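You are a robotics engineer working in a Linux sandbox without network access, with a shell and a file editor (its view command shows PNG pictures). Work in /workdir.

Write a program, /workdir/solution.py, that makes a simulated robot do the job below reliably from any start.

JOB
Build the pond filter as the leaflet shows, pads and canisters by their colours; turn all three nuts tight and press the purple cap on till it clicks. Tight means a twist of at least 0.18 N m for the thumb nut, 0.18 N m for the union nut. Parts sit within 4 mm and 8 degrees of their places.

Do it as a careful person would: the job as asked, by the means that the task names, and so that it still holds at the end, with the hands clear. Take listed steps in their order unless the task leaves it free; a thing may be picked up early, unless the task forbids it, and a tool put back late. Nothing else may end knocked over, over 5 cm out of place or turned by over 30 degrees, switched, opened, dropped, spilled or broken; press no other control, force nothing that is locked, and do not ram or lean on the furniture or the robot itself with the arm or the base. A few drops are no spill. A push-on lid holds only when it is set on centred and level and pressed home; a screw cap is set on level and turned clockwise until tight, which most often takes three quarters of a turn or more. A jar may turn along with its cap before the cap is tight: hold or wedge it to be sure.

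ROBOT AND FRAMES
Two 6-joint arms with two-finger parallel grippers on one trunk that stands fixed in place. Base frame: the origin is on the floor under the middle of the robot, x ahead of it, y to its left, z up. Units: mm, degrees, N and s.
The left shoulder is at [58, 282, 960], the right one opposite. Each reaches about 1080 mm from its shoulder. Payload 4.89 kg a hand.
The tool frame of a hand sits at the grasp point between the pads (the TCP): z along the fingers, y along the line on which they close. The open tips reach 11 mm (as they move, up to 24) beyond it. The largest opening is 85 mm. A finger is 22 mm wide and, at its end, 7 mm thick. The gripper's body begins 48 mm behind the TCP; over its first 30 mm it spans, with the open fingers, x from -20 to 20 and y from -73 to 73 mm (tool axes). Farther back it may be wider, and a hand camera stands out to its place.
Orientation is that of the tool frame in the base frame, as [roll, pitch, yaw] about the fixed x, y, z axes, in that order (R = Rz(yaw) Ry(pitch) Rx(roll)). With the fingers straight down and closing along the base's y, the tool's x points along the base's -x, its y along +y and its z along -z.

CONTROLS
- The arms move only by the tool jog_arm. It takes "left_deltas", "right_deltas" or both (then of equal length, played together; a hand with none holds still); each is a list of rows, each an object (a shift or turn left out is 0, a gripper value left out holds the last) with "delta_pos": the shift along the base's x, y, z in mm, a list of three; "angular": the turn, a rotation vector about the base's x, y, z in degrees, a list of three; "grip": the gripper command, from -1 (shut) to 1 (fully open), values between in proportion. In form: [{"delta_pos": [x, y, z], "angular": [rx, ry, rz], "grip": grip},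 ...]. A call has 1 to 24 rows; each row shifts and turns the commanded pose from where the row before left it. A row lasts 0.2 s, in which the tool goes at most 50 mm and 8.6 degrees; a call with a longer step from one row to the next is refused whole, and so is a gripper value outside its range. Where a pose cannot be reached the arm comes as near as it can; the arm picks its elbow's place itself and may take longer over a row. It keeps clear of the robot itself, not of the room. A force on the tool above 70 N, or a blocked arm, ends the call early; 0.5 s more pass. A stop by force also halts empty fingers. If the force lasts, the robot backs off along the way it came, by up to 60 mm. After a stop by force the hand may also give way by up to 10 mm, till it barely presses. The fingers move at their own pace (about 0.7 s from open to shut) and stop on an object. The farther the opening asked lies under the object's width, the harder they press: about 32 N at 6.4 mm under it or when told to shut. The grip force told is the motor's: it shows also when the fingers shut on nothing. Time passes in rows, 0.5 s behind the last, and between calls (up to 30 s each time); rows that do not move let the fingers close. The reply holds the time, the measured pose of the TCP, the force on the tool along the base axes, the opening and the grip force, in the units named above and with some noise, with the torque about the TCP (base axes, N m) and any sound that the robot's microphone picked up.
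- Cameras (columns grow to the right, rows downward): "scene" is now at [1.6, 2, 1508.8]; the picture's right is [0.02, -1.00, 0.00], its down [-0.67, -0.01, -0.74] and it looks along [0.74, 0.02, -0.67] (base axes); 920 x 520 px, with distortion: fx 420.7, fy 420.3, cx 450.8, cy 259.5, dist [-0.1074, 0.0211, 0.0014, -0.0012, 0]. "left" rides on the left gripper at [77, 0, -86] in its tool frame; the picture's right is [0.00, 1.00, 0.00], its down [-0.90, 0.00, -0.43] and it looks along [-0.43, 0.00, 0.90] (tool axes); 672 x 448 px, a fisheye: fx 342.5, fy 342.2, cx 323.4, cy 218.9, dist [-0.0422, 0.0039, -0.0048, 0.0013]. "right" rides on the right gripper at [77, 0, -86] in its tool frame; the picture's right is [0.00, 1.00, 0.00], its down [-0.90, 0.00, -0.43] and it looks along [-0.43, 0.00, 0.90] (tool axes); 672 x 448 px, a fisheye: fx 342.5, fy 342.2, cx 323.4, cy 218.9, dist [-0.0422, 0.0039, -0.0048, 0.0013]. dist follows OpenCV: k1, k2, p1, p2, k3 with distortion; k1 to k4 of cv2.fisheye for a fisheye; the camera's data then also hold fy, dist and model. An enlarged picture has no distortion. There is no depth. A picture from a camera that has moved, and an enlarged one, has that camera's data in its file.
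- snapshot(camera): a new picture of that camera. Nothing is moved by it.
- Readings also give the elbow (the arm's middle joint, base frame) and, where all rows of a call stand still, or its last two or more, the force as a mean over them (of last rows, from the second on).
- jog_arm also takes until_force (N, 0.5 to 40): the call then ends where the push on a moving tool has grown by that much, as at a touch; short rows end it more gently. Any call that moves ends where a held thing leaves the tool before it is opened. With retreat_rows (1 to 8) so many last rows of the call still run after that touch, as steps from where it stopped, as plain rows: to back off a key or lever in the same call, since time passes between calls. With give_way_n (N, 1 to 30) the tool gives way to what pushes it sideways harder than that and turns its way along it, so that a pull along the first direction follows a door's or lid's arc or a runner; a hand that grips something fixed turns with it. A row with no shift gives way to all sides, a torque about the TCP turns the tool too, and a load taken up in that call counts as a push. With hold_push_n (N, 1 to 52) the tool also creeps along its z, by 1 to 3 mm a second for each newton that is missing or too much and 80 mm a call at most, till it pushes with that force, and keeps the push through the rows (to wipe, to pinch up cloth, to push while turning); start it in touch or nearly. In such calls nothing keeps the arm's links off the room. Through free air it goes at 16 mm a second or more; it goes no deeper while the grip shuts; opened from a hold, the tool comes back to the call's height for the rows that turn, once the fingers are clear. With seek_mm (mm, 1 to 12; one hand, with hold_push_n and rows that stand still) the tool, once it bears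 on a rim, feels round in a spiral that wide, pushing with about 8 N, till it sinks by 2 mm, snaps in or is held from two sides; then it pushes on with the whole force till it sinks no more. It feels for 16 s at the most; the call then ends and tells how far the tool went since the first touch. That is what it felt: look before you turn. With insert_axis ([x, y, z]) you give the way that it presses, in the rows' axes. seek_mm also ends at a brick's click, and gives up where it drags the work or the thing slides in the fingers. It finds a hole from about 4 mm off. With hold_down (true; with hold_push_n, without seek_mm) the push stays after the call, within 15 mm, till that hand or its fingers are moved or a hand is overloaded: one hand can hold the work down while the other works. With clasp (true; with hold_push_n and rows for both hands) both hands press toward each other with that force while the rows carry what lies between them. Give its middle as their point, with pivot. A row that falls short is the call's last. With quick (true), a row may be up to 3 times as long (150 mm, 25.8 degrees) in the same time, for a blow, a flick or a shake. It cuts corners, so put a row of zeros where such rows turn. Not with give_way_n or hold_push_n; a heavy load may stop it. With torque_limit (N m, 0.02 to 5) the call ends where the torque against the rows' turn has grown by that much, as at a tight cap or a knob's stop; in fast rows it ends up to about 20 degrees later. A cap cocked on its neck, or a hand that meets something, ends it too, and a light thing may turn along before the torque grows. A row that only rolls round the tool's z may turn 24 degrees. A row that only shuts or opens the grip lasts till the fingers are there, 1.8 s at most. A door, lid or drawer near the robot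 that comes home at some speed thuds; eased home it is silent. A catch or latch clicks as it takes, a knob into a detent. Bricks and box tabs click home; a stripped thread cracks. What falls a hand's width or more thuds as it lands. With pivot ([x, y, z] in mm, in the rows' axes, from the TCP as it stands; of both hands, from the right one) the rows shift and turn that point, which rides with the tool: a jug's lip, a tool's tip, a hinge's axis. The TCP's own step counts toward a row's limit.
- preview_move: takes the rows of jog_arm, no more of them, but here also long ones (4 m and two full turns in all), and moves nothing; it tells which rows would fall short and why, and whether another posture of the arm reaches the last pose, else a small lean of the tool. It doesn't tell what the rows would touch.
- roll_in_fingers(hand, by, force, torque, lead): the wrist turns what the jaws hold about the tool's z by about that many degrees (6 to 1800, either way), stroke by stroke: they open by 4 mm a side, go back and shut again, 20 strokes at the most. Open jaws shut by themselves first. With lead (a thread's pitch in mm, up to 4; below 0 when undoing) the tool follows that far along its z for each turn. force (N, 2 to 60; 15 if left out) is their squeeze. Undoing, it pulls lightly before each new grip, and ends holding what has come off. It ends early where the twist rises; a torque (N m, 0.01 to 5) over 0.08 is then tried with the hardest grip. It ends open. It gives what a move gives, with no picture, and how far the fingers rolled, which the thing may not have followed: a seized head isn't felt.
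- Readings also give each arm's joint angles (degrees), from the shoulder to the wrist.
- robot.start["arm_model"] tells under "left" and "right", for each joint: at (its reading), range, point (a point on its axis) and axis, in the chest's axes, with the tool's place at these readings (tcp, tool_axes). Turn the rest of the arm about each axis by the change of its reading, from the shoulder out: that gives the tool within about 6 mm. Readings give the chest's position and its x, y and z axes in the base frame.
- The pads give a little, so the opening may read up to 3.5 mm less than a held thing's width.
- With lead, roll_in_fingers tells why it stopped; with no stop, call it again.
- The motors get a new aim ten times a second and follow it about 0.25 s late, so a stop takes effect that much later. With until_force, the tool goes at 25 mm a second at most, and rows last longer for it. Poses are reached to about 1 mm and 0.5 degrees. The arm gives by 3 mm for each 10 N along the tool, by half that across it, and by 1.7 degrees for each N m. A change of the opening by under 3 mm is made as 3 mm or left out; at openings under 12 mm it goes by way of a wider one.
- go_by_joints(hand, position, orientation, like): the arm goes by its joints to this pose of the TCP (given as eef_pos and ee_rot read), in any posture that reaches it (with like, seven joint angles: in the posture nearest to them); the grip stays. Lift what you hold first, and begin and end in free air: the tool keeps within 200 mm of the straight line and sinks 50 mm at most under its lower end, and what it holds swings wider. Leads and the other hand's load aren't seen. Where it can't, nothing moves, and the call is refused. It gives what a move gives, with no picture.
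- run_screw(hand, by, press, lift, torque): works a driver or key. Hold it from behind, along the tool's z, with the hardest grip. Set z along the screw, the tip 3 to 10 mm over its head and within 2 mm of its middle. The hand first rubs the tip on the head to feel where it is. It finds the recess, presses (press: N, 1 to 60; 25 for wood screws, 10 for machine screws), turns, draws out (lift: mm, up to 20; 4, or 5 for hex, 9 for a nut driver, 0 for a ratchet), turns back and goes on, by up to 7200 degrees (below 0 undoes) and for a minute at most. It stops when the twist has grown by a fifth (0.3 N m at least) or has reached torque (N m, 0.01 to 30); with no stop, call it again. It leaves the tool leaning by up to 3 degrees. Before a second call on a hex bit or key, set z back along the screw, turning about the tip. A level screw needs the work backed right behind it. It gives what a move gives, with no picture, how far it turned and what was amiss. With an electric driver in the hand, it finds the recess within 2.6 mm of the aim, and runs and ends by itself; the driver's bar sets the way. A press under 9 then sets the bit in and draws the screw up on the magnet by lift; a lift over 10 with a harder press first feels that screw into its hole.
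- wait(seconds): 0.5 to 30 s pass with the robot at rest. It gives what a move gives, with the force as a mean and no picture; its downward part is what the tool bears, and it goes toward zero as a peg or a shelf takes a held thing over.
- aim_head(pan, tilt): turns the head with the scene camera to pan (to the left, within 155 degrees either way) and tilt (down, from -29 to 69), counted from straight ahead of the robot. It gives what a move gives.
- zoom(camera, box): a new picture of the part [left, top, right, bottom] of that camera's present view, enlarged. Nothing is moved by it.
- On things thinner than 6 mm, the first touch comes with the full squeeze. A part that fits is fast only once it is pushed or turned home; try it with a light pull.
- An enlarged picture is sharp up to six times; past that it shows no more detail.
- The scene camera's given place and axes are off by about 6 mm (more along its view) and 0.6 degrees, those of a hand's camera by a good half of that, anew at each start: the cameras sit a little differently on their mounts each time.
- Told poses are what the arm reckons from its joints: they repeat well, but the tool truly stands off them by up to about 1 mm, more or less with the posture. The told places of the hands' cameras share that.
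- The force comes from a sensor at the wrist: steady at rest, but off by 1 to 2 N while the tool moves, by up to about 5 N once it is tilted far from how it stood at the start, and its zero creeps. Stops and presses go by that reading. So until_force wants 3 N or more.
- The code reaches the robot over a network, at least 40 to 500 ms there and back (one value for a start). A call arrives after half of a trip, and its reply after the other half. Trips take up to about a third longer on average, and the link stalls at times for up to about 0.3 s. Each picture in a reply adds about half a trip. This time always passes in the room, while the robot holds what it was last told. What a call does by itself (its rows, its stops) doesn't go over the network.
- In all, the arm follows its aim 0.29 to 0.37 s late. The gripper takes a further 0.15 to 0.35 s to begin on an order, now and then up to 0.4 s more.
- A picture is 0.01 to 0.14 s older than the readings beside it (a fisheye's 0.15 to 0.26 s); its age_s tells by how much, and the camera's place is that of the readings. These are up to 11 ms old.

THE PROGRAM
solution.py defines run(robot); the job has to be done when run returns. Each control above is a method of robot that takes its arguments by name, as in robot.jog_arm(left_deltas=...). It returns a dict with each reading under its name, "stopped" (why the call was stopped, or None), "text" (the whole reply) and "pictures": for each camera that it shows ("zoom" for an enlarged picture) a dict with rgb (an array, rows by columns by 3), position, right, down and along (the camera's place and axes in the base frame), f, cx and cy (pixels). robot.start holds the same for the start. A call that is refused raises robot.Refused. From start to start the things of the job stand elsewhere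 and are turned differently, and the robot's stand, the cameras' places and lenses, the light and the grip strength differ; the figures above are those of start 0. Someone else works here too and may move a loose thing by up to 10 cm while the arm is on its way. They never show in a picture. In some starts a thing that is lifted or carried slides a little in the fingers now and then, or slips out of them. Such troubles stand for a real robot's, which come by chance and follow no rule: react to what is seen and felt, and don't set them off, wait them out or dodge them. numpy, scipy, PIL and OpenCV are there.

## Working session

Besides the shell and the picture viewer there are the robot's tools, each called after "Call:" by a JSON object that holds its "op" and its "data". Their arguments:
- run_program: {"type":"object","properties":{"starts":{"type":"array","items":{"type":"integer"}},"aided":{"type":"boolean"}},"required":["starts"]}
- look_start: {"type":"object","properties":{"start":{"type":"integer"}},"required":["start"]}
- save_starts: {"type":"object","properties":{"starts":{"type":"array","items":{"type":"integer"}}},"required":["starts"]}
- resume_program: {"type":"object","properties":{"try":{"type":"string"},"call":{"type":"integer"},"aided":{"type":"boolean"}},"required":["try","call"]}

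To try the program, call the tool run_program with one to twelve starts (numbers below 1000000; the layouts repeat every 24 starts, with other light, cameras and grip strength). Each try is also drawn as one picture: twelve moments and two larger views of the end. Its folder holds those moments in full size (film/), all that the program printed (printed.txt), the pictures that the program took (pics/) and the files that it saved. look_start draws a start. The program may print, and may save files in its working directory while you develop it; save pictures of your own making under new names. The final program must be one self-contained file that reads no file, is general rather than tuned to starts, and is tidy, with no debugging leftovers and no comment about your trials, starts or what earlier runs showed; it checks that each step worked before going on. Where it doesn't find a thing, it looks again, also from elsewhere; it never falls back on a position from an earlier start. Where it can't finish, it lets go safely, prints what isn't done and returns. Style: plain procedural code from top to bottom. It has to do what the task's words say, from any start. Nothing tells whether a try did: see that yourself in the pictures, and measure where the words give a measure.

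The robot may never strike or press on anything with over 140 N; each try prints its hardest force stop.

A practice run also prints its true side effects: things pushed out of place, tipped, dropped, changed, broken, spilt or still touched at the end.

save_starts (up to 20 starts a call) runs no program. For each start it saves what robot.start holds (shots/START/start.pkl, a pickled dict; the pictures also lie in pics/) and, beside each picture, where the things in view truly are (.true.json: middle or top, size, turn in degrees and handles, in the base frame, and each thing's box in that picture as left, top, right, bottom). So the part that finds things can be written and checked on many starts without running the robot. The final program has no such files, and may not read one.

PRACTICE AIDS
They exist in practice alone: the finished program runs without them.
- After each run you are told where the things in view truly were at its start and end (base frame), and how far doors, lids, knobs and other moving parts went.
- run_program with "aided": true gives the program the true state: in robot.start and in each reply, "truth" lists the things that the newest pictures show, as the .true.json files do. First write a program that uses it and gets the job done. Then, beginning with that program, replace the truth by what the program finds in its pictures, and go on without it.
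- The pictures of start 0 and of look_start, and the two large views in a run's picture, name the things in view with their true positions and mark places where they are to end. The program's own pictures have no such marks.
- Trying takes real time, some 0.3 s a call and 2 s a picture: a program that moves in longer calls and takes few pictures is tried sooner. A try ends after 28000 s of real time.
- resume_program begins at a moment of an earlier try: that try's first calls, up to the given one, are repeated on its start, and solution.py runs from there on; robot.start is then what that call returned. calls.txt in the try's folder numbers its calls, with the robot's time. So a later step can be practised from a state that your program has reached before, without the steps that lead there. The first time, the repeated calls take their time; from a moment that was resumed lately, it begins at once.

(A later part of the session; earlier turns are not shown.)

```bash
cd /workdir && cat src/p1_shapes.py src/p6_planning.py
```

```text
"""Builds the pond filter in the order of its leaflet.

Every part is described by a few simple solids. The head camera finds the parts by colour and
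silhouette; a hand camera then measures each one by its edges, before it is taken, while it is
held and after it is seated. Lengths are in mm, angles in degrees and poses are 4 x 4 matrices
in the base frame. The dict `job` carries the robot and all that is known so far.
"""
from functools import cache

import cv2
import numpy as np
from numpy.linalg import inv, norm
from scipy import ndimage
from scipy.spatial.transform import Rotation


# ---------------------------------------------------------------- poses

def frame(shift=(0, 0, 0), turn=(0, 0, 0)):
    pose = np.eye(4)
    pose[:3, :3] = cv2.Rodrigues(np.radians(np.asarray(turn, float)))[0]
    pose[:3, 3] = shift
    return pose


def nudge(six):
    return frame(six[:3], six[3:6])


def raised(pose, height):
    return frame([0, 0, height]) @ pose


def placed(pose, points):
    return np.asarray(points, float) @ pose[:3, :3].T + pose[:3, 3]


def turn_between(start, end):
    return Rotation.from_matrix(end[:3, :3] @ start[:3, :3].T).as_rotvec(degrees=True)


def differs(one, other, shift, turn):
    return norm(one[:3, 3] - other[:3, 3]) > shift or norm(turn_between(one, other)) > turn


def unit(vector):
    return vector / (norm(vector, axis=-1, keepdims=True) + 1e-12)


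def angle(one, other):
    return np.degrees(np.arccos(np.clip(np.dot(one, other), -1, 1)))


def heading(pose):
    return np.degrees(np.arctan2(-pose[0, 1], pose[1, 1]))


# ---------------------------------------------------------------- solids

def block(xs, ys, zs, colour=None, edges=True):
    """A cuboid between the given limits; with no thickness it is a printed rectangle."""
    low, high = np.sort(np.array([xs, ys, zs], float)).T
    corners = np.array([[x, y, z] for x in sorted(xs) for y in sorted(ys) for z in sorted(zs)], float)
    flat = sum(bit for bit, size in zip((4, 2, 1), high - low) if size == 0)
    lines = [(corners[i], corners[i | bit]) for bit in (1, 2, 4) for i in range(8)
             if edges and not (i | bit) & flat and not i & bit]
    return dict(colour=colour, corners=corners, lines=lines, round=None, volume=np.prod(high - low),
                normals=np.vstack([np.eye(3), -np.eye(3)]), offsets=np.r_[high, -low])


def drum(radii, zs, colour=None, at=(0, 0), edges=True):
    """An upright cylinder or cone; with no height it is the rim of a hole."""
    (r0, r1), (z0, z1) = np.broadcast_to(radii, 2), zs
    steps = np.arange(24) * np.pi / 12
    spokes = np.c_[np.cos(steps), np.sin(steps), np.zeros(24)]
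    corners = np.vstack([spokes * r0 + [*at, z0], spokes * r1 + [*at, z1]])
    sides = unit(spokes + [0, 0, (r0 - r1) / max(z1 - z0, 1e-6)])
    return dict(colour=colour, corners=corners, lines=[], round=(r0, r1, z0, z1, at) if edges else None,
                volume=np.pi * r0 * r1 * (z1 - z0), normals=np.vstack([sides, [0, 0, 1], [0, 0, -1]]),
                offsets=np.r_[(sides * corners[:24]).sum(1) - .009 * max(r0, r1), z1, -z0])


def shifted(solid, pose):
    """A solid moved to another pose."""
    normals = solid['normals'] @ pose[:3, :3].T
    return dict(solid, corners=placed(pose, solid['corners']), normals=normals,
                lines=[tuple(placed(pose, line)) for line in solid['lines']],
                offsets=solid['offsets'] + normals @ pose[:3, 3])


def corners_of(shape):
    return np.vstack([solid['corners'] for solid in shape])


def middle_of(shape):
    return np.average([solid['corners'].mean(0) for solid in shape], 0, [solid['volume'] for solid in shape])


def surface_points(shape, step, grow=0):
    """Points spread over a shape's surface, or that much outside it."""
    points = []
    for solid in shape:
        axes = [np.linspace(low - grow, high + grow, int((high - low + 2 * grow) / step) + 2)
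                for low, high in zip(solid['corners'].min(0), solid['corners'].max(0))]
        grid = np.stack(np.meshgrid(*axes), -1).reshape(-1, 3)
        points.append(grid[abs(outside([solid], grid) - grow) < step / 2])
    return np.vstack(points)


def outside(shape, points):
    """About how far outside a shape the points lie; below zero for those inside."""
    return np.min([(points @ solid['normals'].T - solid['offsets']).max(1) for solid in shape], 0)


def outline(shape, eye, step):
    """Points along the edges and silhouette lines of a shape seen from eye, and their directions."""
    points, directions = [], []
    for solid in shape:
        lines = list(solid['lines'])
        if solid['round']:
            r0, r1, z0, z1, at = solid['round']
            for radius, z in {(r0, z0), (r1, z1)}:
                steps = np.linspace(0, 2 * np.pi, max(10, int(2 * np.pi * radius / step)), endpoint=False)
                points.append(np.c_[np.cos(steps), np.sin(steps), 0 * steps] * radius + [*at, z])
                directions.append(np.c_[-np.sin(steps), np.cos(steps), 0 * steps])
            if z1 > z0:
                x, y, z = eye - [*at, z0]
                spread = np.arccos(np.clip((r0 + (r1 - r0) * z / (z1 - z0)) / np.hypot(x, y), -1, 1))
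                for side in (np.arctan2(y, x) - spread, np.arctan2(y, x) + spread):
                    spoke = np.array([np.cos(side), np.sin(side), 0])
                    lines.append((spoke * r0 + [*at, z0], spoke * r1 + [*at, z1]))
        for start, end in lines:
            count = max(1, int(norm(end - start) / step))
            points.append(start + np.outer((np.arange(count) + .5) / count, end - start))
            directions.append(np.tile(unit(end - start), (count, 1)))
    return np.vstack(points), np.vstack(directions)


def hidden(points, eye, shape):
    """Which points the shape hides from eye, all in the shape's own frame."""
    covered = np.zeros(len(points), bool)
    for solid in shape:
        if solid['volume']:
            here = points @ solid['normals'].T - solid['offsets'] + .1
            there = solid['normals'] @ eye - solid['offsets'] + .1
            crossing = here / (here - there + 1e-12)
            enter = np.where(here > there, crossing, 0).max(1, initial=0)
            leave = np.where(here <= there, crossing, 1).min(1, initial=1)
            covered |= enter < leave
    return covered


# ---------------------------------------------------------------- the kit
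# A shape's origin is the middle of its foot. In the box and lid, y runs from the UV end to the IN end.

def pad_shape(colour):
    return [block((-56.5, 56.5), (-9, 9), (0, 5.7), colour, edges=False),
            block((-58.4, 58.4), (-12, 12), (5.7, 57.2), colour),
            block((-53, 53), (-12, 12), (57.2, 60.4), colour),
            block((-15.8, 15.8), (-4.9, 4.9), (60.4, 82), colour)]


def canister_shape(colour):
    return [drum((17, 19), (0, 3), colour), drum(19, (3, 56), colour), drum((19, 17), (56, 58), colour),
            drum(8, (58, 80.5), colour), drum((8, 6.5), (80.5, 82), colour)]


def box_shape():
    shape = [block((-64, 64), (-124, 124), (0, 6), 'slate', edges=False),
             dict(block((-64, 64), (-124, 124), (0, 65.4)), volume=0),
             block((-60, 60), (-120, 120), (65.4, 65.4)),
             block((26, 50), (-155, -124), (14, 38), edges=False)]
    for side in (1, -1):
        shape += [block((60 * side, 64 * side), (-124, 124), (0, 65.4), 'slate', edges=False),
                  block((-64, 64), (120 * side, 124 * side), (0, 65.4), 'slate', edges=False),
                  block((-15.8, 15.8), (124 * side, 156.7 * side), (57, 65.4), 'slate'),
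                  drum(2.8, (65.4, 82), 'white', (0, 141 * side)),
                  drum(3, (6, 23.5), at=(30 * side, 65)), drum(3, (6, 23.5), at=(30 * side, 101))]
    return shape + [block((-64, -64), (-100, 40), (17, 51.4), 'paper'), block((-64, -64), (40, 100), (17, 51.4))]


def lid_shape():
    shape = [block((-64, 64), (-124, 124), (0, 32.6), 'slate'),
             block((-8, 8), (-35, 35), (32.6, 58), 'black', edges=False),
             drum(12.3, (32.6, 45.1), 'slate', (0, 83)), drum(8.9, (45.1, 45.1), at=(0, 83)),
             drum(16, (32.6, 42.1), 'slate', (0, -92)), drum(12.6, (42.1, 42.1), at=(0, -92)),
             block((-54, -34), (65, 101), (32.6, 32.6), 'white'),
             block((-54, -34), (-110, -74), (32.6, 32.6), 'white')]
    for side in (1, -1):
        shape += [block((-15.8, 15.8), (124 * side, 156.7 * side), (0, 4.8), 'slate'),
                  drum(3.7, (4.8, 4.8), at=(0, 141 * side))]
    return shape


SHAPES = {
    'box': box_shape(),
    'lid': lid_shape(),
    'leaflet': [shifted(block((0, 3), (-212, 212), (1, 303), 'paper'), frame(turn=[0, 30, 0])),
                block((0, 155), (-212, 212), (0, 3), edges=False)],
    'plate rack': [block((-70, 70), (-40, 40), (0, 19.6), 'wood')],
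    'tube rack': [block((-28, 28), (-100, 100), (0, 39.6), 'wood')],
    'plate': [block((-56.3, 56.3), (-1, 1), (0, 4.5), 'white', edges=False),
              block((-59, 59), (-1.5, 1.5), (4.5, 60.1), 'white'),
              block((-15.8, 15.8), (-4.8, 4.8), (60.1, 82), 'white')],
    'blue pad': pad_shape('blue'),
    'green pad': pad_shape('green'),
    'red pad': pad_shape('red'),
    'brush': [drum(15.5, (0, 3), 'black'), drum(13, (3, 55), 'black', edges=False), drum(7, (56, 80.7), 'yellow'),
              drum((7, 5.7), (80.7, 82), 'yellow')],
    'black canister': canister_shape('black'),
    'white canister': canister_shape('white'),
    'thumb nut': [drum((12, 7.8), (0, 16), 'black'), drum(7.8, (16, 30), 'black'), drum(4.9, (0, 0)),
                  drum((10.8, 13.7), (30, 33), 'black'), drum(13.7, (33, 45), 'black'),
                  drum((13.7, 11.8), (45, 47), 'black')],
    'hose tail': [drum((6.8, 8), (0, 1.5), 'white'), drum(8, (1.5, 11), 'white'), drum(12.2, (11, 14), 'white'),
                  drum(8, (14, 43), 'white'), drum((8, 6.8), (43, 51), 'white'), drum(4.9, (51, 51))],
    'union nut': [drum(17.7, (0, 16), 'blue'), drum((17.7, 15.7), (16, 18), 'blue'), drum(8.7, (18, 18)),
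                  drum(13.4, (0, 0))],
    'sleeve': [drum((8, 11.5), (0, 5.5), 'white'), drum(11.5, (5.5, 92), 'white'),
               drum(15.4, (92, 104), 'black'), drum(8.9, (104, 104))],
    'lamp': [drum((3.9, 6.5), (0, 4.3), 'white'), drum(6.5, (4.3, 85), 'white'), drum(10.9, (85, 101), 'white')],
    'cap': [drum(20, (0, 41), 'purple'), drum((20, 17), (41, 44), 'purple'), drum(17.5, (0, 0))],
}


# ---------------------------------------------------------------- planning

ANY_WAY = range(0, 360, 15)


def across(floor, width, turns=ANY_WAY, cost=0, aside=0):
    """A grip across a part, with the fingers above the height floor. It is the same at all the turns."""
    return dict(floor=floor, width=width, turns=turns, cost=cost, aside=aside)


def lengthwise(width, turns=ANY_WAY, cost=4, aside=0):
    """A grip between a part's foot and its top."""
    return dict(floor=None, width=width, turns=turns, cost=cost, aside=aside)


PAD_GRIPS = [across(64, 9.8, (0, 180)), *(across(64, 31.6, (90, 270), 25 + abs(aside), aside) for aside in (0, -8, 8)),
             *(across(floor, 24, (0, 180), 10, aside) for floor in (6, 38) for aside in (-36, 36)),
             *(lengthwise(60, (0, 180), 10, aside) for aside in (-36, 36))]
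CANISTER_GRIPS = [across(63, 16), across(22, 38, cost=4)]
GRIPS = {
    'plate': [across(64, 9.8, (0, 180)), across(64, 31.6, (90, 270), 3),
              *(across(20, 3, (0, 180), 20, aside) for aside in (-45, 0, 45))],
    'blue pad': PAD_GRIPS, 'green pad': PAD_GRIPS, 'red pad': PAD_GRIPS,
    'brush': [across(63, 14), across(22, 31, cost=15)],
    'black canister': CANISTER_GRIPS, 'white canister': CANISTER_GRIPS,
    'lid': [across(36, 16, [90]), across(36, 16, [270]), across(36, 70, [0], 3), across(36, 70, [180], 3)],
    'thumb nut': [across(32, 28), lengthwise(47)],
    'hose tail': [across(25, 16), lengthwise(51)],
    'union nut': [across(4, 36), lengthwise(18)],
    'sleeve': [across(91, 31), across(45, 23, cost=4)],
    'lamp': [across(88, 22), across(50, 13, cost=4)],
    'cap': [across(25, 40), across(6, 40, cost=8), lengthwise(44)],
}
MARGINS = (1, 2, 4, 7, 11)
GAPS = USUAL_GAP, NARROW_GAP, WIDE_GAP = 7, 3.5, 16
LIFT, TALLEST = 100, 112


@cache
def hand_points(opening):
    """Points on the hand, with some room round its bulky parts."""
    shape = gripper_shape(min(OPEN, opening)) + WRIST
    slim = [solid for solid in shape if solid['corners'][:, 2].max() > 0]
    bulky = [solid for solid in shape if solid['corners'][:, 2].max() <= 0]
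    return np.vstack([surface_points(slim, 5), surface_points(bulky, 13, grow=5)])


def wrist_points(hand, tool):
    """Points under the wrist housing and the end of the forearm."""
    wrist = tool[:3, 3] - WRIST_BACK * tool[:3, 2]
    along, across, link = arm_axes(hand, wrist, tool[:3, 2])
    grid = np.mgrid[-150:61:14, -50:190:14].reshape(2, -1).T
    return wrist - WRIST_LINK * link - 75 * UP + grid @ [along, SIDES[hand] * across]


def relief(job, things, centre, radius, cell, margins):
    """Height maps of the things round centre, each grown by one of the margins."""
    size, corner = int(2 * radius / cell), centre[:2] - radius
    heights = np.zeros((size, size), np.float32)
    for solid in [shifted(solid, thing['pose']) for thing in things for solid in SHAPES[thing['kind']] if solid['volume']]:
        hull = cv2.convexHull(np.round((solid['corners'][:, :2] - corner) / cell).astype(np.int32))
        rows, columns = cv2.fillConvexPoly(np.zeros((size, size), np.uint8), hull, 1).view(bool).nonzero()
        roof = solid['normals'][:, 2] > .15
        normals, offsets = solid['normals'][roof], solid['offsets'][roof]
        tops = (offsets - (np.c_[columns, rows] * cell + corner) @ normals[:, :2].T) / normals[:, 2]
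        heights[rows, columns] = np.maximum(heights[rows, columns], tops.min(1))
    discs = [cv2.getStructuringElement(cv2.MORPH_ELLIPSE, (2 * int(margin / cell) + 1,) * 2) for margin in margins]
    maps = [np.maximum(cv2.dilate(heights, disc) + margin, job['table'] + 1.5) for disc, margin in zip(discs, margins)]
    return np.dstack(maps), corner, cell


def intrusion(ground, points):
    """How deep the points reach into each height map of a relief."""
    maps, corner, cell = ground
    columns, rows = np.clip((points[:, :2] - corner) / cell + .5, 0, len(maps) - 1).astype(int).T
    return (maps[rows, columns] - points[:, 2:]).max(0)


@cache
def grip_poses(kind, index):
    """The tool in a part's frame, for each lean about the closing line at which the part leaves it room."""
    shape, grip, poses = SHAPES[kind], GRIPS[kind][index], {}
    for lean in range(-180, 180, 5):
        if grip['floor']:
            sink = 7 * max(np.cos(np.radians(lean)), 0) + 10 * abs(np.sin(np.radians(lean)))
            contact = frame([grip['aside'], 0, min(grip['floor'] + sink, corners_of(shape)[:, 2].max() - 1)], [0, 180, 0])
        elif lean % 180 == 0 or not is_round(kind):
            contact = frame([grip['aside'], 0, grip['width'] / 2], [90 if abs(lean) < 90 else -90, 0, 0])
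        else:
            continue
        tool = contact @ frame(turn=[0, lean, 0]) @ frame([0, 0, 7 - tip_reach(grip['width'])])
        if outside(shape, placed(frame(turn=grip['turns'][0] * UP) @ tool, hand_points(grip['width'] + 2))).min() > 0:
            poses[lean] = tool
    return poses


def possible_holds(job, part, pose, gaps, lift):
    """Yields each hold of the part at this pose that is in reach and clear of everything around.

    A hold is given as its way (hand, grip and lean), its turn, a cost, the pose of the tool and the
    first of the gaps that will do between the open fingers and the part. A part that doesn't stand
    may be held less deeply, as long as the fingers get past its middle.
    """
    kind = part['kind']
    ground = relief(job, others(job, part), pose[:3, 3], 420, 1.5, MARGINS)
    itself = relief(job, [dict(part, pose=pose)], pose[:3, 3], 170, .5, [0])

    def room_for(tool, width):
        shut = hand_points(width + 2)
        play = (pose[2, 2] < .9) * max(0, abs(tool[2, :3]) @ [9, 0, 7] - (5 if is_round(kind) else 2))
        for gap in gaps:
            opened = hand_points(width + 2 * gap)
            points = placed(tool, np.vstack([opened, shut[shut[:, 2] > -10]]))
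            depths = intrusion(ground, points)
            rise = np.clip(depths[0] + .01, 0, play)
            if depths[0] <= rise and intrusion(itself, points[:len(opened)])[0] <= rise:
                return raised(tool, rise), gap, depths - rise
        return None

    for index, grip in enumerate(GRIPS[kind]):
        turned = np.array([pose @ frame(turn=turn * UP) for turn in grip['turns']])
        for lean, local in grip_poses(kind, index).items():
            for turn, tool in zip(grip['turns'], turned @ local):
                hands = [hand for hand in SIDES if abs(tool[2, 1]) < .72 and tool[2, 2] < -.6
                         and reachable(hand, tool, 8) and reachable(hand, raised(tool, lift), 4)]
                room = hands and room_for(tool, grip['width'])
                for hand in hands if room else []:
                    tool, gap, depths = room
                    clear = np.maximum(depths, intrusion(ground, wrist_points(hand, tool))) <= 0
                    stretch, roll = posture(hand, raised(tool, lift))
                    cost = (20 / MARGINS[clear.sum() - 1] + (angle(tool[:3, 2], -UP) / 20) ** 2 + (roll / 120) ** 4
                            + max(0, stretch - 785) / 10 + (tool[2, 1] / .06) ** 2 + grip['cost'] + 15 * gaps.index(gap)
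                            + 20 * job['misgrips'].count((kind, hand, index)))
                    if clear[0]:
                        yield (hand, index, lean), turn, cost, tool, gap


def holds(job, part, pose, gaps=GAPS, lift=LIFT):
    """For each way of holding the part at this pose: the lowest cost, the tool's pose and the fingers' gap."""
    found = [(way, hold) for way, _, *hold in possible_holds(job, part, pose, gaps, lift)]
    return dict(sorted(found, key=lambda entry: -entry[1][0]))


def others(job, part):
    return [thing for thing in job['things'] if thing is not part]


def cheapest(here, there):
    """The best way to carry a part between two poses, given the holds of both."""
    return min([(here[way][0] + there[way][0], way) for way in here if way in there], default=(np.inf, None))


def free_spots(job, part, shun):
    """Roomy and handy places on the table, far from those to shun, and a map that lies deepest where there is most room."""
    maps, corner, cell = relief(job, others(job, part), WORK_AREA.mean(0), 900, 5, [0])
    top = cv2.convexHull(((placed(job['box']['pose'], TABLE_TOP)[:, :2] - corner) / cell).astype(np.int32))
    bare = cv2.fillConvexPoly(np.zeros(maps.shape[:2], np.uint8), top, 1) * (maps[..., 0] <= job['table'] + 2)
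    room = cell * cv2.distanceTransform(bare, cv2.DIST_L2, 5)
    worth, places = np.minimum(room[room > 30], 110), np.argwhere(room > 30)[:, ::-1] * cell + corner
    for handy in (part['pose'][:3, 3], placed(job['box']['pose'], [-300, 0, 0])):
        worth -= .1 * norm(places - handy[:2], axis=1)
    for place in shun:
        worth -= np.maximum(220 - norm(places - place[:2], axis=1), 0)
    spots = []
    while len(places) and len(spots) < 5:
        spots.append(places[worth.argmax()])
        apart = norm(places - spots[-1], axis=1) > 130
        worth, places = worth[apart], places[apart]
    return [frame([*spot, job['table']]) for spot in spots], (-room[..., None], corner, cell)


def stops(job, part, attitudes, shun=()):
    """The poses of a part at the free spots in each of these attitudes that fits, with its holds there."""
    shape, (spots, crowding) = SHAPES[part['kind']], free_spots(job, part, shun)
    centred = [frame([*-placed(pose, middle_of(shape))[:2], -placed(pose, corners_of(shape))[:, 2].min()]) @ pose
               for pose in attitudes]
    return [(spot @ pose, holds(job, part, spot @ pose)) for spot in spots for pose in centred
            if intrusion(crowding, placed(spot @ pose, surface_points(shape, 12)) * [1, 1, 0])[0] < -12]


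def best_carry(part, start, goals):
    """The cheapest carry to one of the goals, each given with its holds and the cost that is left from there."""
    routes = [(*cheapest(start, there), rest, pose, there) for rest, pose, there in goals]
    cost, way, rest, goal, there = min(routes + [(np.inf, None, 0, None, None)], key=lambda route: route[0] + route[2])
    if cost + rest == np.inf:
        return None
    grip = inv(part['pose']) @ start[way][1]
    return dict(part=part, cost=cost + rest, way=way, hand=way[0], grip=grip, gap=start[way][2], final=rest == 0,
                width=GRIPS[part['kind']][way[1]]['width'], goal=np.c_[(there[way][1] @ inv(grip))[:, :3], goal[:, 3]])


def plan(job, part, seat, entry):
    """The next carry toward the seat: straight there, or to a stop on the table for a better hold."""
    kind = part['kind']
    start = holds(job, part, part['pose'])
    goals = [(0, seat, holds(job, part, seat, [NARROW_GAP], entry + 25))]
    upright = [] if kind in SLOTS else stances(kind, 0)[::3]
    lying = stances(kind, 90)[::3] if part['pose'][2, 2] < .9 else []
    halts = []
    for attitudes in (upright, lying, []):
        move = best_carry(part, start, goals)
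        if not start or move and move['cost'] < 45:
            break
        halts += stops(job, part, attitudes)
        goals += [(15 + min(rest + cheapest(there, later)[0] for rest, _, later in goals), pose, there)
                  for pose, there in halts]
    return best_carry(part, start, goals)


def plan_aside(job, part):
    """A carry that takes a part that can't be used as it lies, or else a neighbour in its way, to a free spot."""
    def distance(pose):
        return norm((pose[:3, 3] - placed(part['pose'], middle_of(SHAPES[part['kind']])))[:2])

    def free_without(neighbours):
        rest = [thing for thing in job['things'] if not any(thing is neighbour for neighbour in neighbours)]
        return holds(dict(job, things=rest), part, part['pose'])

    near = [thing for thing in others(job, part) if not thing['seated'] and distance(thing['pose']) < 200
            and thing['kind'] in GRIPS and (thing['kind'] not in SLOTS or thing['pose'][2, 2] < .5)]
    for thing in sorted(near, key=lambda thing: -distance(thing['pose'])):
        fewer = [neighbour for neighbour in near if neighbour is not thing]
        near = fewer if free_without(fewer) else near
    for thing in (near or [part]) if free_without(near) else []:
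        attitudes = [frame(turn=turn * UP) @ thing['pose'] for turn in range(0, 360, 60)]
        move = best_carry(thing, holds(job, thing, thing['pose']),
                          [(max(1, 220 - distance(pose)), pose, there)
                           for pose, there in stops(job, thing, attitudes, [part['pose'][:3, 3]])])
        if move:
            return move
    return None


def travel(job, hand, goal, load=None, rest=4, land=True):
    """Moves the tool up, over everything on the table, and down to goal, with a part in it or none."""
    start = job['aim'][hand]
    points = hand_points(opening_now(job, hand))
    if load:
        points = np.vstack([points, placed(load['hold'], surface_points(SHAPES[load['kind']], 12))])
    ground = relief(job, others(job, load), WORK_AREA.mean(0), 900, 5, [25])
    ends = np.array([[*tool[:3, 3], *tool[:3, 2], posture(hand, tool)[1]] for tool in (start, goal)])
    change = ends[1] - ends[0]
    stations = np.linspace(*ends, int(max(norm(change[:3]) / 42, norm(change[3:6]) * 9 + abs(change[6]) / 7.5)) + 2)
    if len(stations) > 2 or norm(change[:2]) > 15:
        for _ in range(2):
            for station in stations:
                tool = tool_at(hand, station[:3], station[3:6], station[6])
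                body = np.vstack([placed(tool, points), wrist_points(hand, tool)])
                station[2] += max(0, intrusion(ground, body)[0], job['table'] + TALLEST - body[:, 2].min())
        heights = stations[:, 2]
        heights[:] = np.max([heights, np.r_[heights[1:], 0], np.r_[0, heights[:-1]]], 0)
        heights[:] = np.minimum(np.maximum.accumulate(heights), np.maximum.accumulate(heights[::-1])[::-1])
    if not land:
        goal, ends[1] = raised(goal, stations[-1, 2] - goal[2, 3]), stations[-1]
    rise, fall = (np.linspace(end, top, int((top[2] - end[2]) / 40) + 2)[1:-1] for end, top in zip(ends, stations[[0, -1]]))
    path = [tool_at(hand, station[:3], station[3:6], station[6]) for station in (*rise, *stations, *fall[::-1])]
    return follow(job, hand, path + [goal], rest=rest)


def park(job, hand):
    """Takes an arm out of the way of the other one and of the head camera, to where its camera sees the box."""
    side = SIDES[hand]
    goal = tool_at(hand, [560, 530 * side, 1170], [.5, -.8 * side, -1], 90 * side)
    if norm(goal[:3, 3] - job['aim'][hand][:3, 3]) > 30:
        travel(job, hand, goal, rest=0)


def send(job, hand, goal, land=True):
    """Parks the other arm and brings this one to goal, or only as low over it as is sure to be clear."""
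    park(job, OTHER[hand])
    return travel(job, hand, goal, land=land)
```

```bash
cd /workdir && cat src/p2_arms.py src/p7_setup.py; cat sm.sh pr.sh build.sh dev/log.py dev/go.py resume.py dev/ed.py
```

```text
# ---------------------------------------------------------------- the arms

SIDES = {'left': 1, 'right': -1}
OTHER = {'left': 'right', 'right': 'left'}
SHOULDER = np.array([60, 420, 960.])
WRIST_BACK, WRIST_LINK, WRIST_ASIDE = 242, 100, 134
UPPER_ARM, FOREARM = 425, 392
FULL_STRETCH, FULL_ROLL = 812, 168
OPEN = 85
UP = np.array([0, 0, 1.])


def tip_reach(opening):
    """How far the fingertips stand beyond the TCP."""
    return np.sqrt(57.15 ** 2 - (opening / 2 - 5.6) ** 2) - 33


def arm_axes(hand, wrist, pointing):
    """The directions along and across the arm's plane, and that of the link ahead of the forearm."""
    x, y, _ = wrist - SHOULDER * [1, SIDES[hand], 1]
    swing = np.arctan2(y, x) + SIDES[hand] * np.arcsin(min(1, WRIST_ASIDE / np.hypot(x, y)))
    cos, sin = np.cos(swing), np.sin(swing)
    link = np.array([-pointing[2] * cos, -pointing[2] * sin, pointing[0] * cos + pointing[1] * sin])
    return np.array([cos, sin, 0]), np.array([-sin, cos, 0]), link / np.sqrt(link @ link)


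def posture(hand, tool):
    """How far the arm is stretched and how far its last joint is rolled at a pose of the tool."""
    wrist = tool[:3, 3] - WRIST_BACK * tool[:3, 2]
    along, _, link = arm_axes(hand, wrist, tool[:3, 2])
    reach = wrist - WRIST_LINK * link - SHOULDER * [1, SIDES[hand], 1]
    return np.hypot(reach @ along, reach[2]), np.degrees(np.arctan2(link @ tool[:3, 1], -link @ tool[:3, 0]))


def reachable(hand, tool, spare=0):
    stretch, roll = posture(hand, tool)
    return stretch <= FULL_STRETCH - spare and abs(roll) <= FULL_ROLL - spare


def tool_at(hand, point, pointing, roll):
    """The tool's pose at a point, drawn back toward the shoulder if that is out of reach."""
    tool, pointing = frame(point), unit(np.asarray(pointing, float))
    for _ in range(6):
        along, _, link = arm_axes(hand, tool[:3, 3] - WRIST_BACK * pointing, pointing)
        tool[:3, :3] = np.c_[-link, np.cross(link, pointing), pointing] @ frame(turn=[0, 0, roll])[:3, :3]
        excess = posture(hand, tool)[0] - FULL_STRETCH
        if excess < .05:
            break
        tool[:3, 3] -= along * excess
    return tool


def call(job, control, **arguments):
    reply = getattr(job['robot'], control)(**arguments)
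    if 'left_eef_pos' in reply:
        job['reading'] = reply
    job['heard'] += str(reply.get('heard', ''))
    return reply


def tool_now(job, hand):
    tool = frame(job['reading'][hand + '_eef_pos'] + SIDES[hand] * job['offset'])
    tool[:3, :3] = Rotation.from_euler('xyz', job['reading'][hand + '_ee_rot'], degrees=True).as_matrix()
    return tool


def opening_now(job, hand):
    return job['reading'][hand + '_width']


def follow(job, hand, path, opening=None, pace=45, rest=0, **options):
    """Sets the fingers, then jogs the tool through the poses of path. True if it got to the end unhindered.

    Rows are steps in tenths of a mm from the last aim, which is read anew whenever the arm has come to rest.
    """
    rows = [] if opening is None else [{'grip': float(np.clip(2 * opening / OPEN - 1, -1, 1))}]
    last = job['aim'][hand]
    for goal in path:
        shift, turn = goal[:3, 3] - last[:3, 3], turn_between(last, goal)
        count = int(max(norm(shift) / pace, norm(turn) / (23 if options.get('quick') else 8.4))) + 1
        places = np.linspace(last[:3, 3], goal[:3, 3], count + 1).round(1)
        rows += [{'delta_pos': step.tolist(), 'angular': (turn / count).tolist()} for step in np.diff(places, axis=0)]
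        last = goal
    rows += [{}] * rest
    job['aim'][hand] = last
    for first in range(0, len(rows), 24):
        reply = call(job, 'jog_arm', **{hand + '_deltas': rows[first:first + 24]}, **options)
        if reply['stopped'] or 'out of reach' in reply['text']:
            job['aim'][hand] = tool_now(job, hand)
            return False
    if rest > 2:
        job['aim'][hand] = tool_now(job, hand)
    return True


def set_fingers(job, hand, opening):
    follow(job, hand, [], opening)
    return opening_now(job, hand)


# ---------------------------------------------------------------- getting to know the table

TABLE_GUESS = 740
KIT = (['lid', 'box', 'leaflet', 'red pad', 'green pad', 'blue pad', 'cap', 'union nut'] + 4 * ['brush']
       + ['tube rack', 'plate rack', 'plate', 'plate', 'white canister', 'lamp', 'sleeve', 'hose tail', 'black canister']
       + 2 * ['thumb nut'])
HAND_PLAY, HEAD_PLAY = [2.5, 2.5, 4, .3, .3, .3], [8, 8, 10, .5, .5, .5]


def known(job, kind):
    return [thing for thing in job['things'] if thing['kind'] == kind]


def missing(job, kinds):
    return [kind for index, kind in enumerate(kinds) if kinds[:index].count(kind) >= len(known(job, kind))]


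def overview(job, count=3):
    """The head camera's pictures of the whole table and of its halves, with both arms aside."""
    for hand in SIDES:
        park(job, hand)
    areas = [((580, 1250), (-700, 750), 270), ((620, 1100), (0, 700), 100), ((620, 1100), (-600, 100), 100)]
    return [look(job, 'scene', block(xs, ys, (job['table'], job['table']))['corners'].tolist()
                 + [[xs[1], np.mean(ys), job['table'] + height]]) for xs, ys, height in areas[:count]]


def wide_view(job, hand):
    return look(job, hand, placed(tool_now(job, hand) @ CAMERA_MOUNT, [[-80, -60, 100], [80, 55, 100]]))


def close_views(job, place):
    """A hand camera's pictures of a place from the left, from above, from the front and from the right."""
    hand, views = 'left' if place[1] > 0 else 'right', []
    for ahead, aside in ((.15, -.65), (0, 0), (.65, 0), (.15, .65)):
        pointings = [unit(np.array([more, aside, -1])) for more in np.arange(ahead, 1.3, .05)]
        tools = [tool_at(hand, place - 190 * pointing, pointing, 0) for pointing in pointings]
        if send(job, hand, next((tool for tool in tools if reachable(hand, tool, 15)), tools[-1]), land=False):
            views.append(look(job, hand, around(place, 160)))
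    return views


def places_to_look(job, kind, near):
    """Yields places all over the table, first those where the head camera sees a thing's colour unexplained."""
    view = overview(job, 1)[0]
    vote, _ = votes(view, job['table'], job['things'], kind)
    hints = on_level(view, np.argwhere(ndimage.binary_erosion(vote > .5))[:, ::-1], job['table'] + 30)
    middle = next((box['pose'][:3, 3] for box in known(job, 'box')), WORK_AREA.mean(0) + job['table'] * UP)
    (front, right, _), (back, left, _) = TABLE_TOP.min(0) + 35, TABLE_TOP.max(0) - 30
    places = middle + np.mgrid[front:back:40, right:left:40, 30:31].reshape(3, -1).T
    hints = hints[((hints > places.min(0) - 20) & (hints < places.max(0) + 5)).all(1)]
    worth = np.array([np.exp(-((hints - place) ** 2).sum(1) / 2500).sum() for place in places])
    worth = worth / (worth + 40) + 1 / (1 + norm((places - near)[:, :2], axis=1) / 300)
    while worth.max() > 0:
        yield places[worth.argmax()]
        worth[norm(places - places[worth.argmax()], axis=1) < 150] = 0


def hunt(job, kind, near):
    """Looks for a thing with the hand cameras, from place to place until it is found."""
    for place in places_to_look(job, kind, near):
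        views, count = close_views(job, place), len(job['things'])
        share, pose = scour(views, job['table'], job['things'], kind, place) if kind in GRIPS else (0, None)
        if share > .65:
            job['things'].append(dict(kind=kind, pose=pose, seated=False))
        elif views and kind in FIXTURES + ('lid',):
            survey(views, job['table'], job['things'], [kind])
        if len(job['things']) > count:
            return


def find(job, kinds):
    """Looks for things with the head camera, and then for what is left with the hand cameras."""
    survey(overview(job), job['table'], job['things'], missing(job, kinds))
    for kind in missing(job, kinds):
        hunt(job, kind, WORK_AREA.mean(0))


def top_of_filter(job):
    return next((lid for lid in known(job, 'lid') if lid['seated']), job['box'])


def check_filter(job, *guesses):
    """Measures the filter from close by, in its old place and at the guesses, and moves what sits in it along."""
    top = top_of_filter(job)
    views = close_views(job, job['box']['pose'][:3, 3] + 70 * UP)
    _, pose = best_of([measure(views, SHAPES[top['kind']], guess, [3, 3, .01, .01, .01, 1], reach=12)[::-1]
                       for guess in (top['pose'], *guesses)], 1)[0]
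    if differs(pose, top['pose'], 1, .4):
        shift = pose @ inv(top['pose'])
        for thing in job['things']:
            if thing['seated']:
                thing['pose'] = shift @ thing['pose']


def take_stock(job, lost):
    """Finds anew these parts and every other thing that the head camera doesn't see in its place."""
    view, top = overview(job, 1)[0], top_of_filter(job)
    guess, _ = measure([view], SHAPES[top['kind']], top['pose'], [25, 25, .01, .01, .01, 5], reach=90)
    if differs(guess, top['pose'], 2, 1):
        check_filter(job, guess)
    bare = colour_maps(view, job['table'], job['things'])['table']
    covered = rendering(view, job['things'])[1] != 'table'
    masks = [covered & silhouette(view, SHAPES[thing['kind']], thing['pose']) for thing in job['things']]
    gone = [thing for thing, mask in zip(job['things'], masks)
            if any(thing is part for part in lost) or not thing['seated'] and bare[mask].sum() > .2 * mask.sum()]
    for thing in gone:
        job['things'] = others(job, thing)
    last_seen = {thing['kind']: thing['pose'][:3, 3] for thing in gone}
    for kind in missing(job, KIT):
        hunt(job, kind, last_seen.get(kind, job['box']['pose'][:3, 3]))


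def calibration_views(job):
    """Each hand camera's pictures of the box and the lid from four sides."""
    views = []
    for hand, side in SIDES.items():
        for point, pointing, roll in (((-115, 0, 180), (0, 0, -1), -100), ((-15, 0, 160), (.45, -.1 * side, -1), -20),
                                      ((-155, 0, 150), (0, 0, -1), 30), ((-75, 40 * side, 160), (.1, -.4 * side, -1), 110)):
            if send(job, hand, tool_at(hand, placed(job['box']['pose'], point), pointing, roll)):
                views.append(wide_view(job, hand))
    return views


def fingers_in(view, mount):
    """The sighting of the fingertips' crisp edges, given how a guess sets the camera's mount."""
    tip, gap, shape = tip_reach(view['opening']), view['opening'] / 2, []
    for side in (1, -1):
        shape += [block((11, 11), (side * (gap + 1.6), side * (gap + 6.85)), (tip - 36.7, tip - 2.4)),
                  block((-10.4, -10.4), (side * gap, side * gap), (tip - 36, tip - 4)),
                  block((-7, 7), (side * gap, side * gap), (tip + .2, tip + .2))]
    return dict(view, blinds=[]), shape, lambda guess: inv(mount(view['camera'], guess))


def align_cameras(job, views, pair, spreads, reach):
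    """Lays the box, the lid and the fingers onto their edges in the views. Gives the share that fits.

    What may change is named in spreads: a camera's mount, the place of the box or the lid, the
    table's height, and the offset between what the two arms reckon.
    """
    ends = dict(zip(spreads, np.cumsum([len(spread) for spread in spreads.values()])))

    def change(name, guess, size):
        return guess[ends[name] - size:ends[name]] if name in ends else np.zeros(size)

    def mount(camera, guess):
        return job['mount'][camera] @ nudge(change(camera, guess, 6))

    def tool(view, guess):
        return frame(SIDES.get(view['camera'], 0) * change('offset', guess, 3)) @ view['tool']

    def place(thing, guess):
        x, y, turn = change(thing['kind'], guess, 3)
        return thing['pose'] @ frame([x, y, *change('table', guess, 1)], [0, 0, turn])

    def sighting(view, thing):
        return (among(view, [other for other in pair if other is not thing]), SHAPES[thing['kind']],
                lambda guess: inv(tool(view, guess) @ mount(view['camera'], guess)) @ place(thing, guess))

    best, share = fit([sighting(view, thing) for view in views for thing in pair]
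                      + [fingers_in(view, mount) for view in views if view['camera'] in SIDES],
                      np.concatenate(list(spreads.values())), reach)
    job['mount'] = {camera: mount(camera, best) for camera in job['mount']}
    job['table'] += change('table', best, 1)[0]
    job['offset'] += change('offset', best, 3)
    for thing in pair:
        thing['pose'] = place(thing, best)
    for view in views:
        view.update(tool=tool(view, best), pose=tool(view, best) @ job['mount'][view['camera']])
    return share


def calibrate(job, scene_view, hand_views):
    """Finds how the three cameras really sit, from their views of the box and the lid. Gives the share that fits."""
    pair, told = [job['box'], known(job, 'lid')[0]], job['box']['pose']
    for hand in SIDES:
        for reach in (18, 10):
            align_cameras(job, [view for view in hand_views if view['camera'] == hand], [], {hand: HAND_PLAY}, reach)
    for thing in pair:
        thing['pose'], _ = measure(hand_views, SHAPES[thing['kind']], thing['pose'], [18, 18, .01, .01, .01, 1], reach=60)
    scene_view['pose'] = job['mount']['scene'] = job['box']['pose'] @ inv(told) @ job['mount']['scene']
    align_cameras(job, [scene_view], pair, {'scene': HEAD_PLAY}, 25)
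    everything = dict(left=HAND_PLAY, right=HAND_PLAY, scene=HEAD_PLAY, box=[3, 3, 1], lid=[3, 3, 1], table=[2], offset=[1, 1, 1])
    align_cameras(job, [scene_view] + hand_views, pair, everything, 10)
    return align_cameras(job, [scene_view] + hand_views, pair, everything, 6)


def get_bearings(job, least_share):
    """Finds the box and the lid, calibrates the cameras on them and then finds the rest. True if that worked."""
    job['things'] = []
    find(job, KIT[:3])
    if missing(job, KIT[:2]):
        return False
    job['box'] = known(job, 'box')[0]
    job['box']['seated'] = True
    pair = [placed(known(job, kind)[0]['pose'], corners_of(SHAPES[kind])) for kind in KIT[:2]]
    for hand in SIDES:
        park(job, hand)
    scene_view = look(job, 'scene', around(np.vstack(pair), 20))
    if calibrate(job, scene_view, calibration_views(job)) < least_share:
        return False
    job['aim'] = {hand: tool_now(job, hand) for hand in SIDES}
    find(job, KIT)
    return True
#!/bin/sh
for d in /workdir/runs/$1*; do echo "#### $(basename $d) $(grep '^==' $d/printed.txt | tail -1)"; sed 's/  */ /g; s/; the commanded.*//; s/\. / /g; s/\.\]/]/g; s/np.False_/False/; s/\.0,/,/g' $d/printed.txt | grep -v '^ m \|take True\|lower True\|inspect True\|^ plan.*(\|^==.*True\|^ *$\|SURVEY scene [0-9]* [0-9]* missing \[\]\|^ leaflet\|^calibrated 0.[89]\|TWIST 0.[3-9]\|~ [0-9]* \(thud\|snap\)\|put False 0.0\|SCOUR.*\] 0.[0-4]' | cut -c1-${2:-130} | head -${3:-30}; done
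#!/bin/sh
cat /workdir/runs/$1*/printed.txt | sed 's/  */ /g' | cut -c1-${2:-170}
#!/bin/sh
cd /workdir && cat src/p*.py $@ > solution.py && cat src/p*.py > dev/S.py


import pickle, time, traceback
np.set_printoptions(precision=1, suppress=True, linewidth=200)
LOG = dict(views=[], depth=0, calls=0, fits=[], truth=[], trace=[])
KIND={'filter brush':'brush','slotted plate':'plate','coarse foam pad':'blue pad','medium foam pad':'green pad','fine foam pad':'red pad','zeolite canister':'white canister','carbon canister':'black canister','filter lid':'lid','quartz sleeve':'sleeve','ultraviolet lamp':'lamp','hose tail':'hose tail','thumb nut':'thumb nut','union nut':'union nut','lamp cap':'cap','filter tank':'box','plate holder':'plate rack','tube holder':'tube rack','filter leaflet':'leaflet'}
def six(T): return np.r_[T[:3,3],turn_between(np.eye(4),T)]
def wrap(name, show):
    f = globals()[name]
    def g(*a, **k):
        t = time.process_time(); r = f(*a, **k); show(r, time.process_time() - t, *a, **k); return r
    globals()[name] = g
def centre(kind,pose): c=corners_of(SHAPES[kind]); return placed(pose,(c.min(0)+c.max(0))/2)
def versus(kind,pose):
    c=centre(kind,pose); T=[t for t in LOG['truth'] if KIND.get(t['name'])==kind]
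    if not T: return ''
    t=min(T,key=lambda t:norm(t['centre']-c)); return 'TRUE%s y%d t%d'%(t['centre']-c,t['yaw'],t['tilt'])
def _call(r, t, job, control, **k):
    LOG['calls'] += 1
    if control=='zoom': LOG['truth']=r.get('truth',[])
    LOG['trace'].append((LOG['calls'],control,{a:b for a,b in k.items() if 'deltas' not in a},[a for a in k if 'deltas' in a],{a:b for a,b in r.items() if a not in('pictures','text','truth')}))
    if r.get('stopped') and 'as was asked' not in r['stopped'] and 'amount asked' not in r['stopped'] or 'out of reach' in r['text']: print('  !!', LOG['calls'], r['stopped'], [l for l in r['text'].split('\n') if 'reach' in l])
    if r.get('heard'): print('  ~', LOG['calls'], r['heard'])
wrap('call', _call)
def _look(r, t, job, cam, pts):
    r['n'] = len(LOG['views']); LOG['views'].append(dict(r, rgb=cv2.imencode('.jpg', r['rgb'][..., ::-1], [1, 97, cv2.IMWRITE_JPEG_SAMPLING_FACTOR, cv2.IMWRITE_JPEG_SAMPLING_FACTOR_444])[1], blinds=[], call=LOG['calls'], opening=opening_now(job, cam) if cam in SIDES else 0, things=[dict(x) for x in job['things']], table=job['table'], truth=LOG['truth']))
wrap('look', _look)
def _measure(r, t, views, shape, pose, spread, axes=None, reach=8):
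    if views[0]['camera'] != 'scene' and not LOG['depth']:
        kind = [k for k in SHAPES if SHAPES[k] is shape]; A = axes if axes is not None else frame(placed(pose, middle_of(shape)))
        LOG['fits'].append((views[0]['n'], kind, pose, r[0], spread, axes, reach, r[1]))
        print('   m' if len(spread)!=6 or spread[3]!=.15 else '   m side', views[0]['n'], *kind, six(inv(A) @ r[0] @ inv(pose) @ A), '%.2f' % r[1], versus(kind[0],r[0]) if kind else '')
wrap('measure', _measure)
_survey = survey
def survey(views, table, things, kinds):
    LOG['depth'] += 1; n = len(things); t = time.process_time(); _survey(views, table, things, kinds); LOG['depth'] -= 1
    rest=list(kinds); [rest.remove(x['kind']) for x in things[n:]]
    print('  SURVEY', views[0]['camera'], views[0]['n'], len(things) - n, 'missing', rest, '%.0fs' % (time.process_time() - t), 'lying', [x['kind'] for x in things[n:] if x['pose'][2, 2] < .7])
_scour = scour
def scour(views, table, things, kind, place):
    LOG['depth'] += 1; t = time.process_time(); r=_scour(views, table, things, kind, place); LOG['depth'] -= 1
    LOG['truth']=sum((LOG['views'][v['n']]['truth'] for v in views),[])
    LOG.setdefault('scours',[]).append(([v['n'] for v in views],kind,place,r))
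    print('  SCOUR', views and views[0]['n'], kind, place[:2].round(), '%.2f'%r[0], *([centre(kind,r[1]).round(), 't%.0f'%angle(r[1][:3,2],UP), versus(kind,r[1])] if r[0] else []), '%.0fs' % (time.process_time() - t)); return r
wrap('plan_aside', lambda r, t, job, part: print('  ASIDE', r and (r['part']['kind'], r['way'], r['goal'][:3, 3].round().tolist())))
wrap('plan', lambda r, t, job, part, *a: print('  plan', part['kind'], part['pose'][:3, 3].round(), r and ('%.1f' % r['cost'], r['way'], r['final'], r['goal'][:3, 3].round().tolist()), '%.1fs' % t))
wrap('calibrate', lambda r, t, job, *a: print('calibrated %.3f' % r, six(job['box']['pose']), *[six(inv(CAMERA_MOUNT) @ job['mount'][h]) for h in SIDES]))
wrap('take', lambda r, t, job, part, move: print('  take', r, part['kind'], move['way'], opening_now(job, move['hand']), job['reading'][move['hand'] + '_grip_force'], 'call', LOG['calls']))
wrap('lower', lambda r, t, job, part, hand, goal, *a: print('  lower', r<3, (part['pose']-goal)[:3,3], job['reading'][hand + '_ft_force'], bool(job['reading']['stopped']), opening_now(job,hand), 'call', LOG['calls']))
wrap('inspect', lambda r, t, job, hand, part, seat, *a: print('  inspect', r, part['kind'], centre(part['kind'],part['pose'])-centre(part['kind'],seat), '%.1f'%angle(part['pose'][:3,2],UP), versus(part['kind'],seat)))
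wrap('put', lambda r, t, job, part, move, *a: r or print('  put False', opening_now(job, move['hand']), 'call', LOG['calls']))
wrap('pull_tight', lambda r, t, job, hand, path: print('  TWIST %.2f'%r, hand, len(path), 'lean %.0f'%angle(path[0][:3,2],-UP)))
_cf=check_filter
def check_filter(job,*g):
    top=top_of_filter(job); p=top['pose']; _cf(job,*g); print('  FILTER' if g or p is not top['pose'] else '   m filter',len(g),six(inv(p)@top['pose']),versus('lid',top['pose']))
def keep(job):
    pickle.dump({k: v for k, v in job.items() if k not in ('robot', 'reading', 'lens')} | dict(lens={c: dict(l, rgb=l['rgb'].shape) for c, l in job['lens'].items()}), open('job%d.pkl' % LOG['calls'], 'wb'))
def _install(r, t, job, step):
    print('== %s %s %s  call %d  t=%.0f' % (step['kind'], step['at'], r, LOG['calls'], job['reading']['time'])); job['done']=STEPS.index(step)+bool(r); keep(job)
wrap('install', _install)
def _bearings(r,t,job,*a):
    for l in known(job,'leaflet'):
        cv2.imwrite('leaflet.jpg',look(job,'scene',placed(l['pose'],corners_of(SHAPES['leaflet'])))['rgb'][...,::-1]); print('  leaflet',versus('leaflet',l['pose']),'%.0f'%(heading(l['pose'])-90))
    print('== bearings',r,'call',LOG['calls']); job['done']=0; keep(job)
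wrap('get_bearings',_bearings)
def restore(robot, blob, calls):
    import base64, zlib
    job = pickle.loads(zlib.decompress(base64.b85decode(blob))); LOG['calls'] = calls
    for l in job['lens'].values(): l['rgb'] = np.zeros(l['rgb'], np.uint8)
    job.update(robot=robot,heard='',misgrips=[]); call(job, 'wait', seconds=.5)
    job['aim'] = {h: tool_now(job, h) for h in SIDES}
    return job
def all_steps(robot):
    job=new_job(robot)
    get_bearings(job,.8)
    for s in STEPS: install(job,s); job['done']=STEPS.index(s)+1
def guarded(f):
    def run(robot):
        try: f(robot)
        except Exception: print(traceback.format_exc())
        pickle.dump(LOG, open('log.pkl', 'wb')); print(' ' * 3000)
    return run
run = guarded(run)
@guarded
def run(robot):
    job = restore(robot,BLOB,CALLS)
    for s in STEPS[job['done']:job['done']+COUNT]:
        if not install(job, s): break
import sys,glob,base64,zlib,os
run,call,dev=sys.argv[1:4]; count=sys.argv[4] if len(sys.argv)>4 else 99
blob=base64.b85encode(zlib.compress(open(sorted(glob.glob(f'runs/{run}*/job{call}.pkl'),key=len)[0],'rb').read())).decode()
open('/tmp/blob.py','w').write(f'\nBLOB={blob!r}\nCALLS={call}\nCOUNT={count}\n')
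os.system(f'./build.sh dev/log.py /tmp/blob.py {dev}')
def sub(p,*pairs):
    import glob
    p=(glob.glob('/workdir/src/'+p+'*') or ['/workdir/'+p])[0]
    s=open(p).read()
    for a,b in zip(pairs[::2],pairs[1::2]):
        assert s.count(a)==1,(p,s.count(a),a)
        s=s.replace(a,b)
    open(p,'w').write(s)
```

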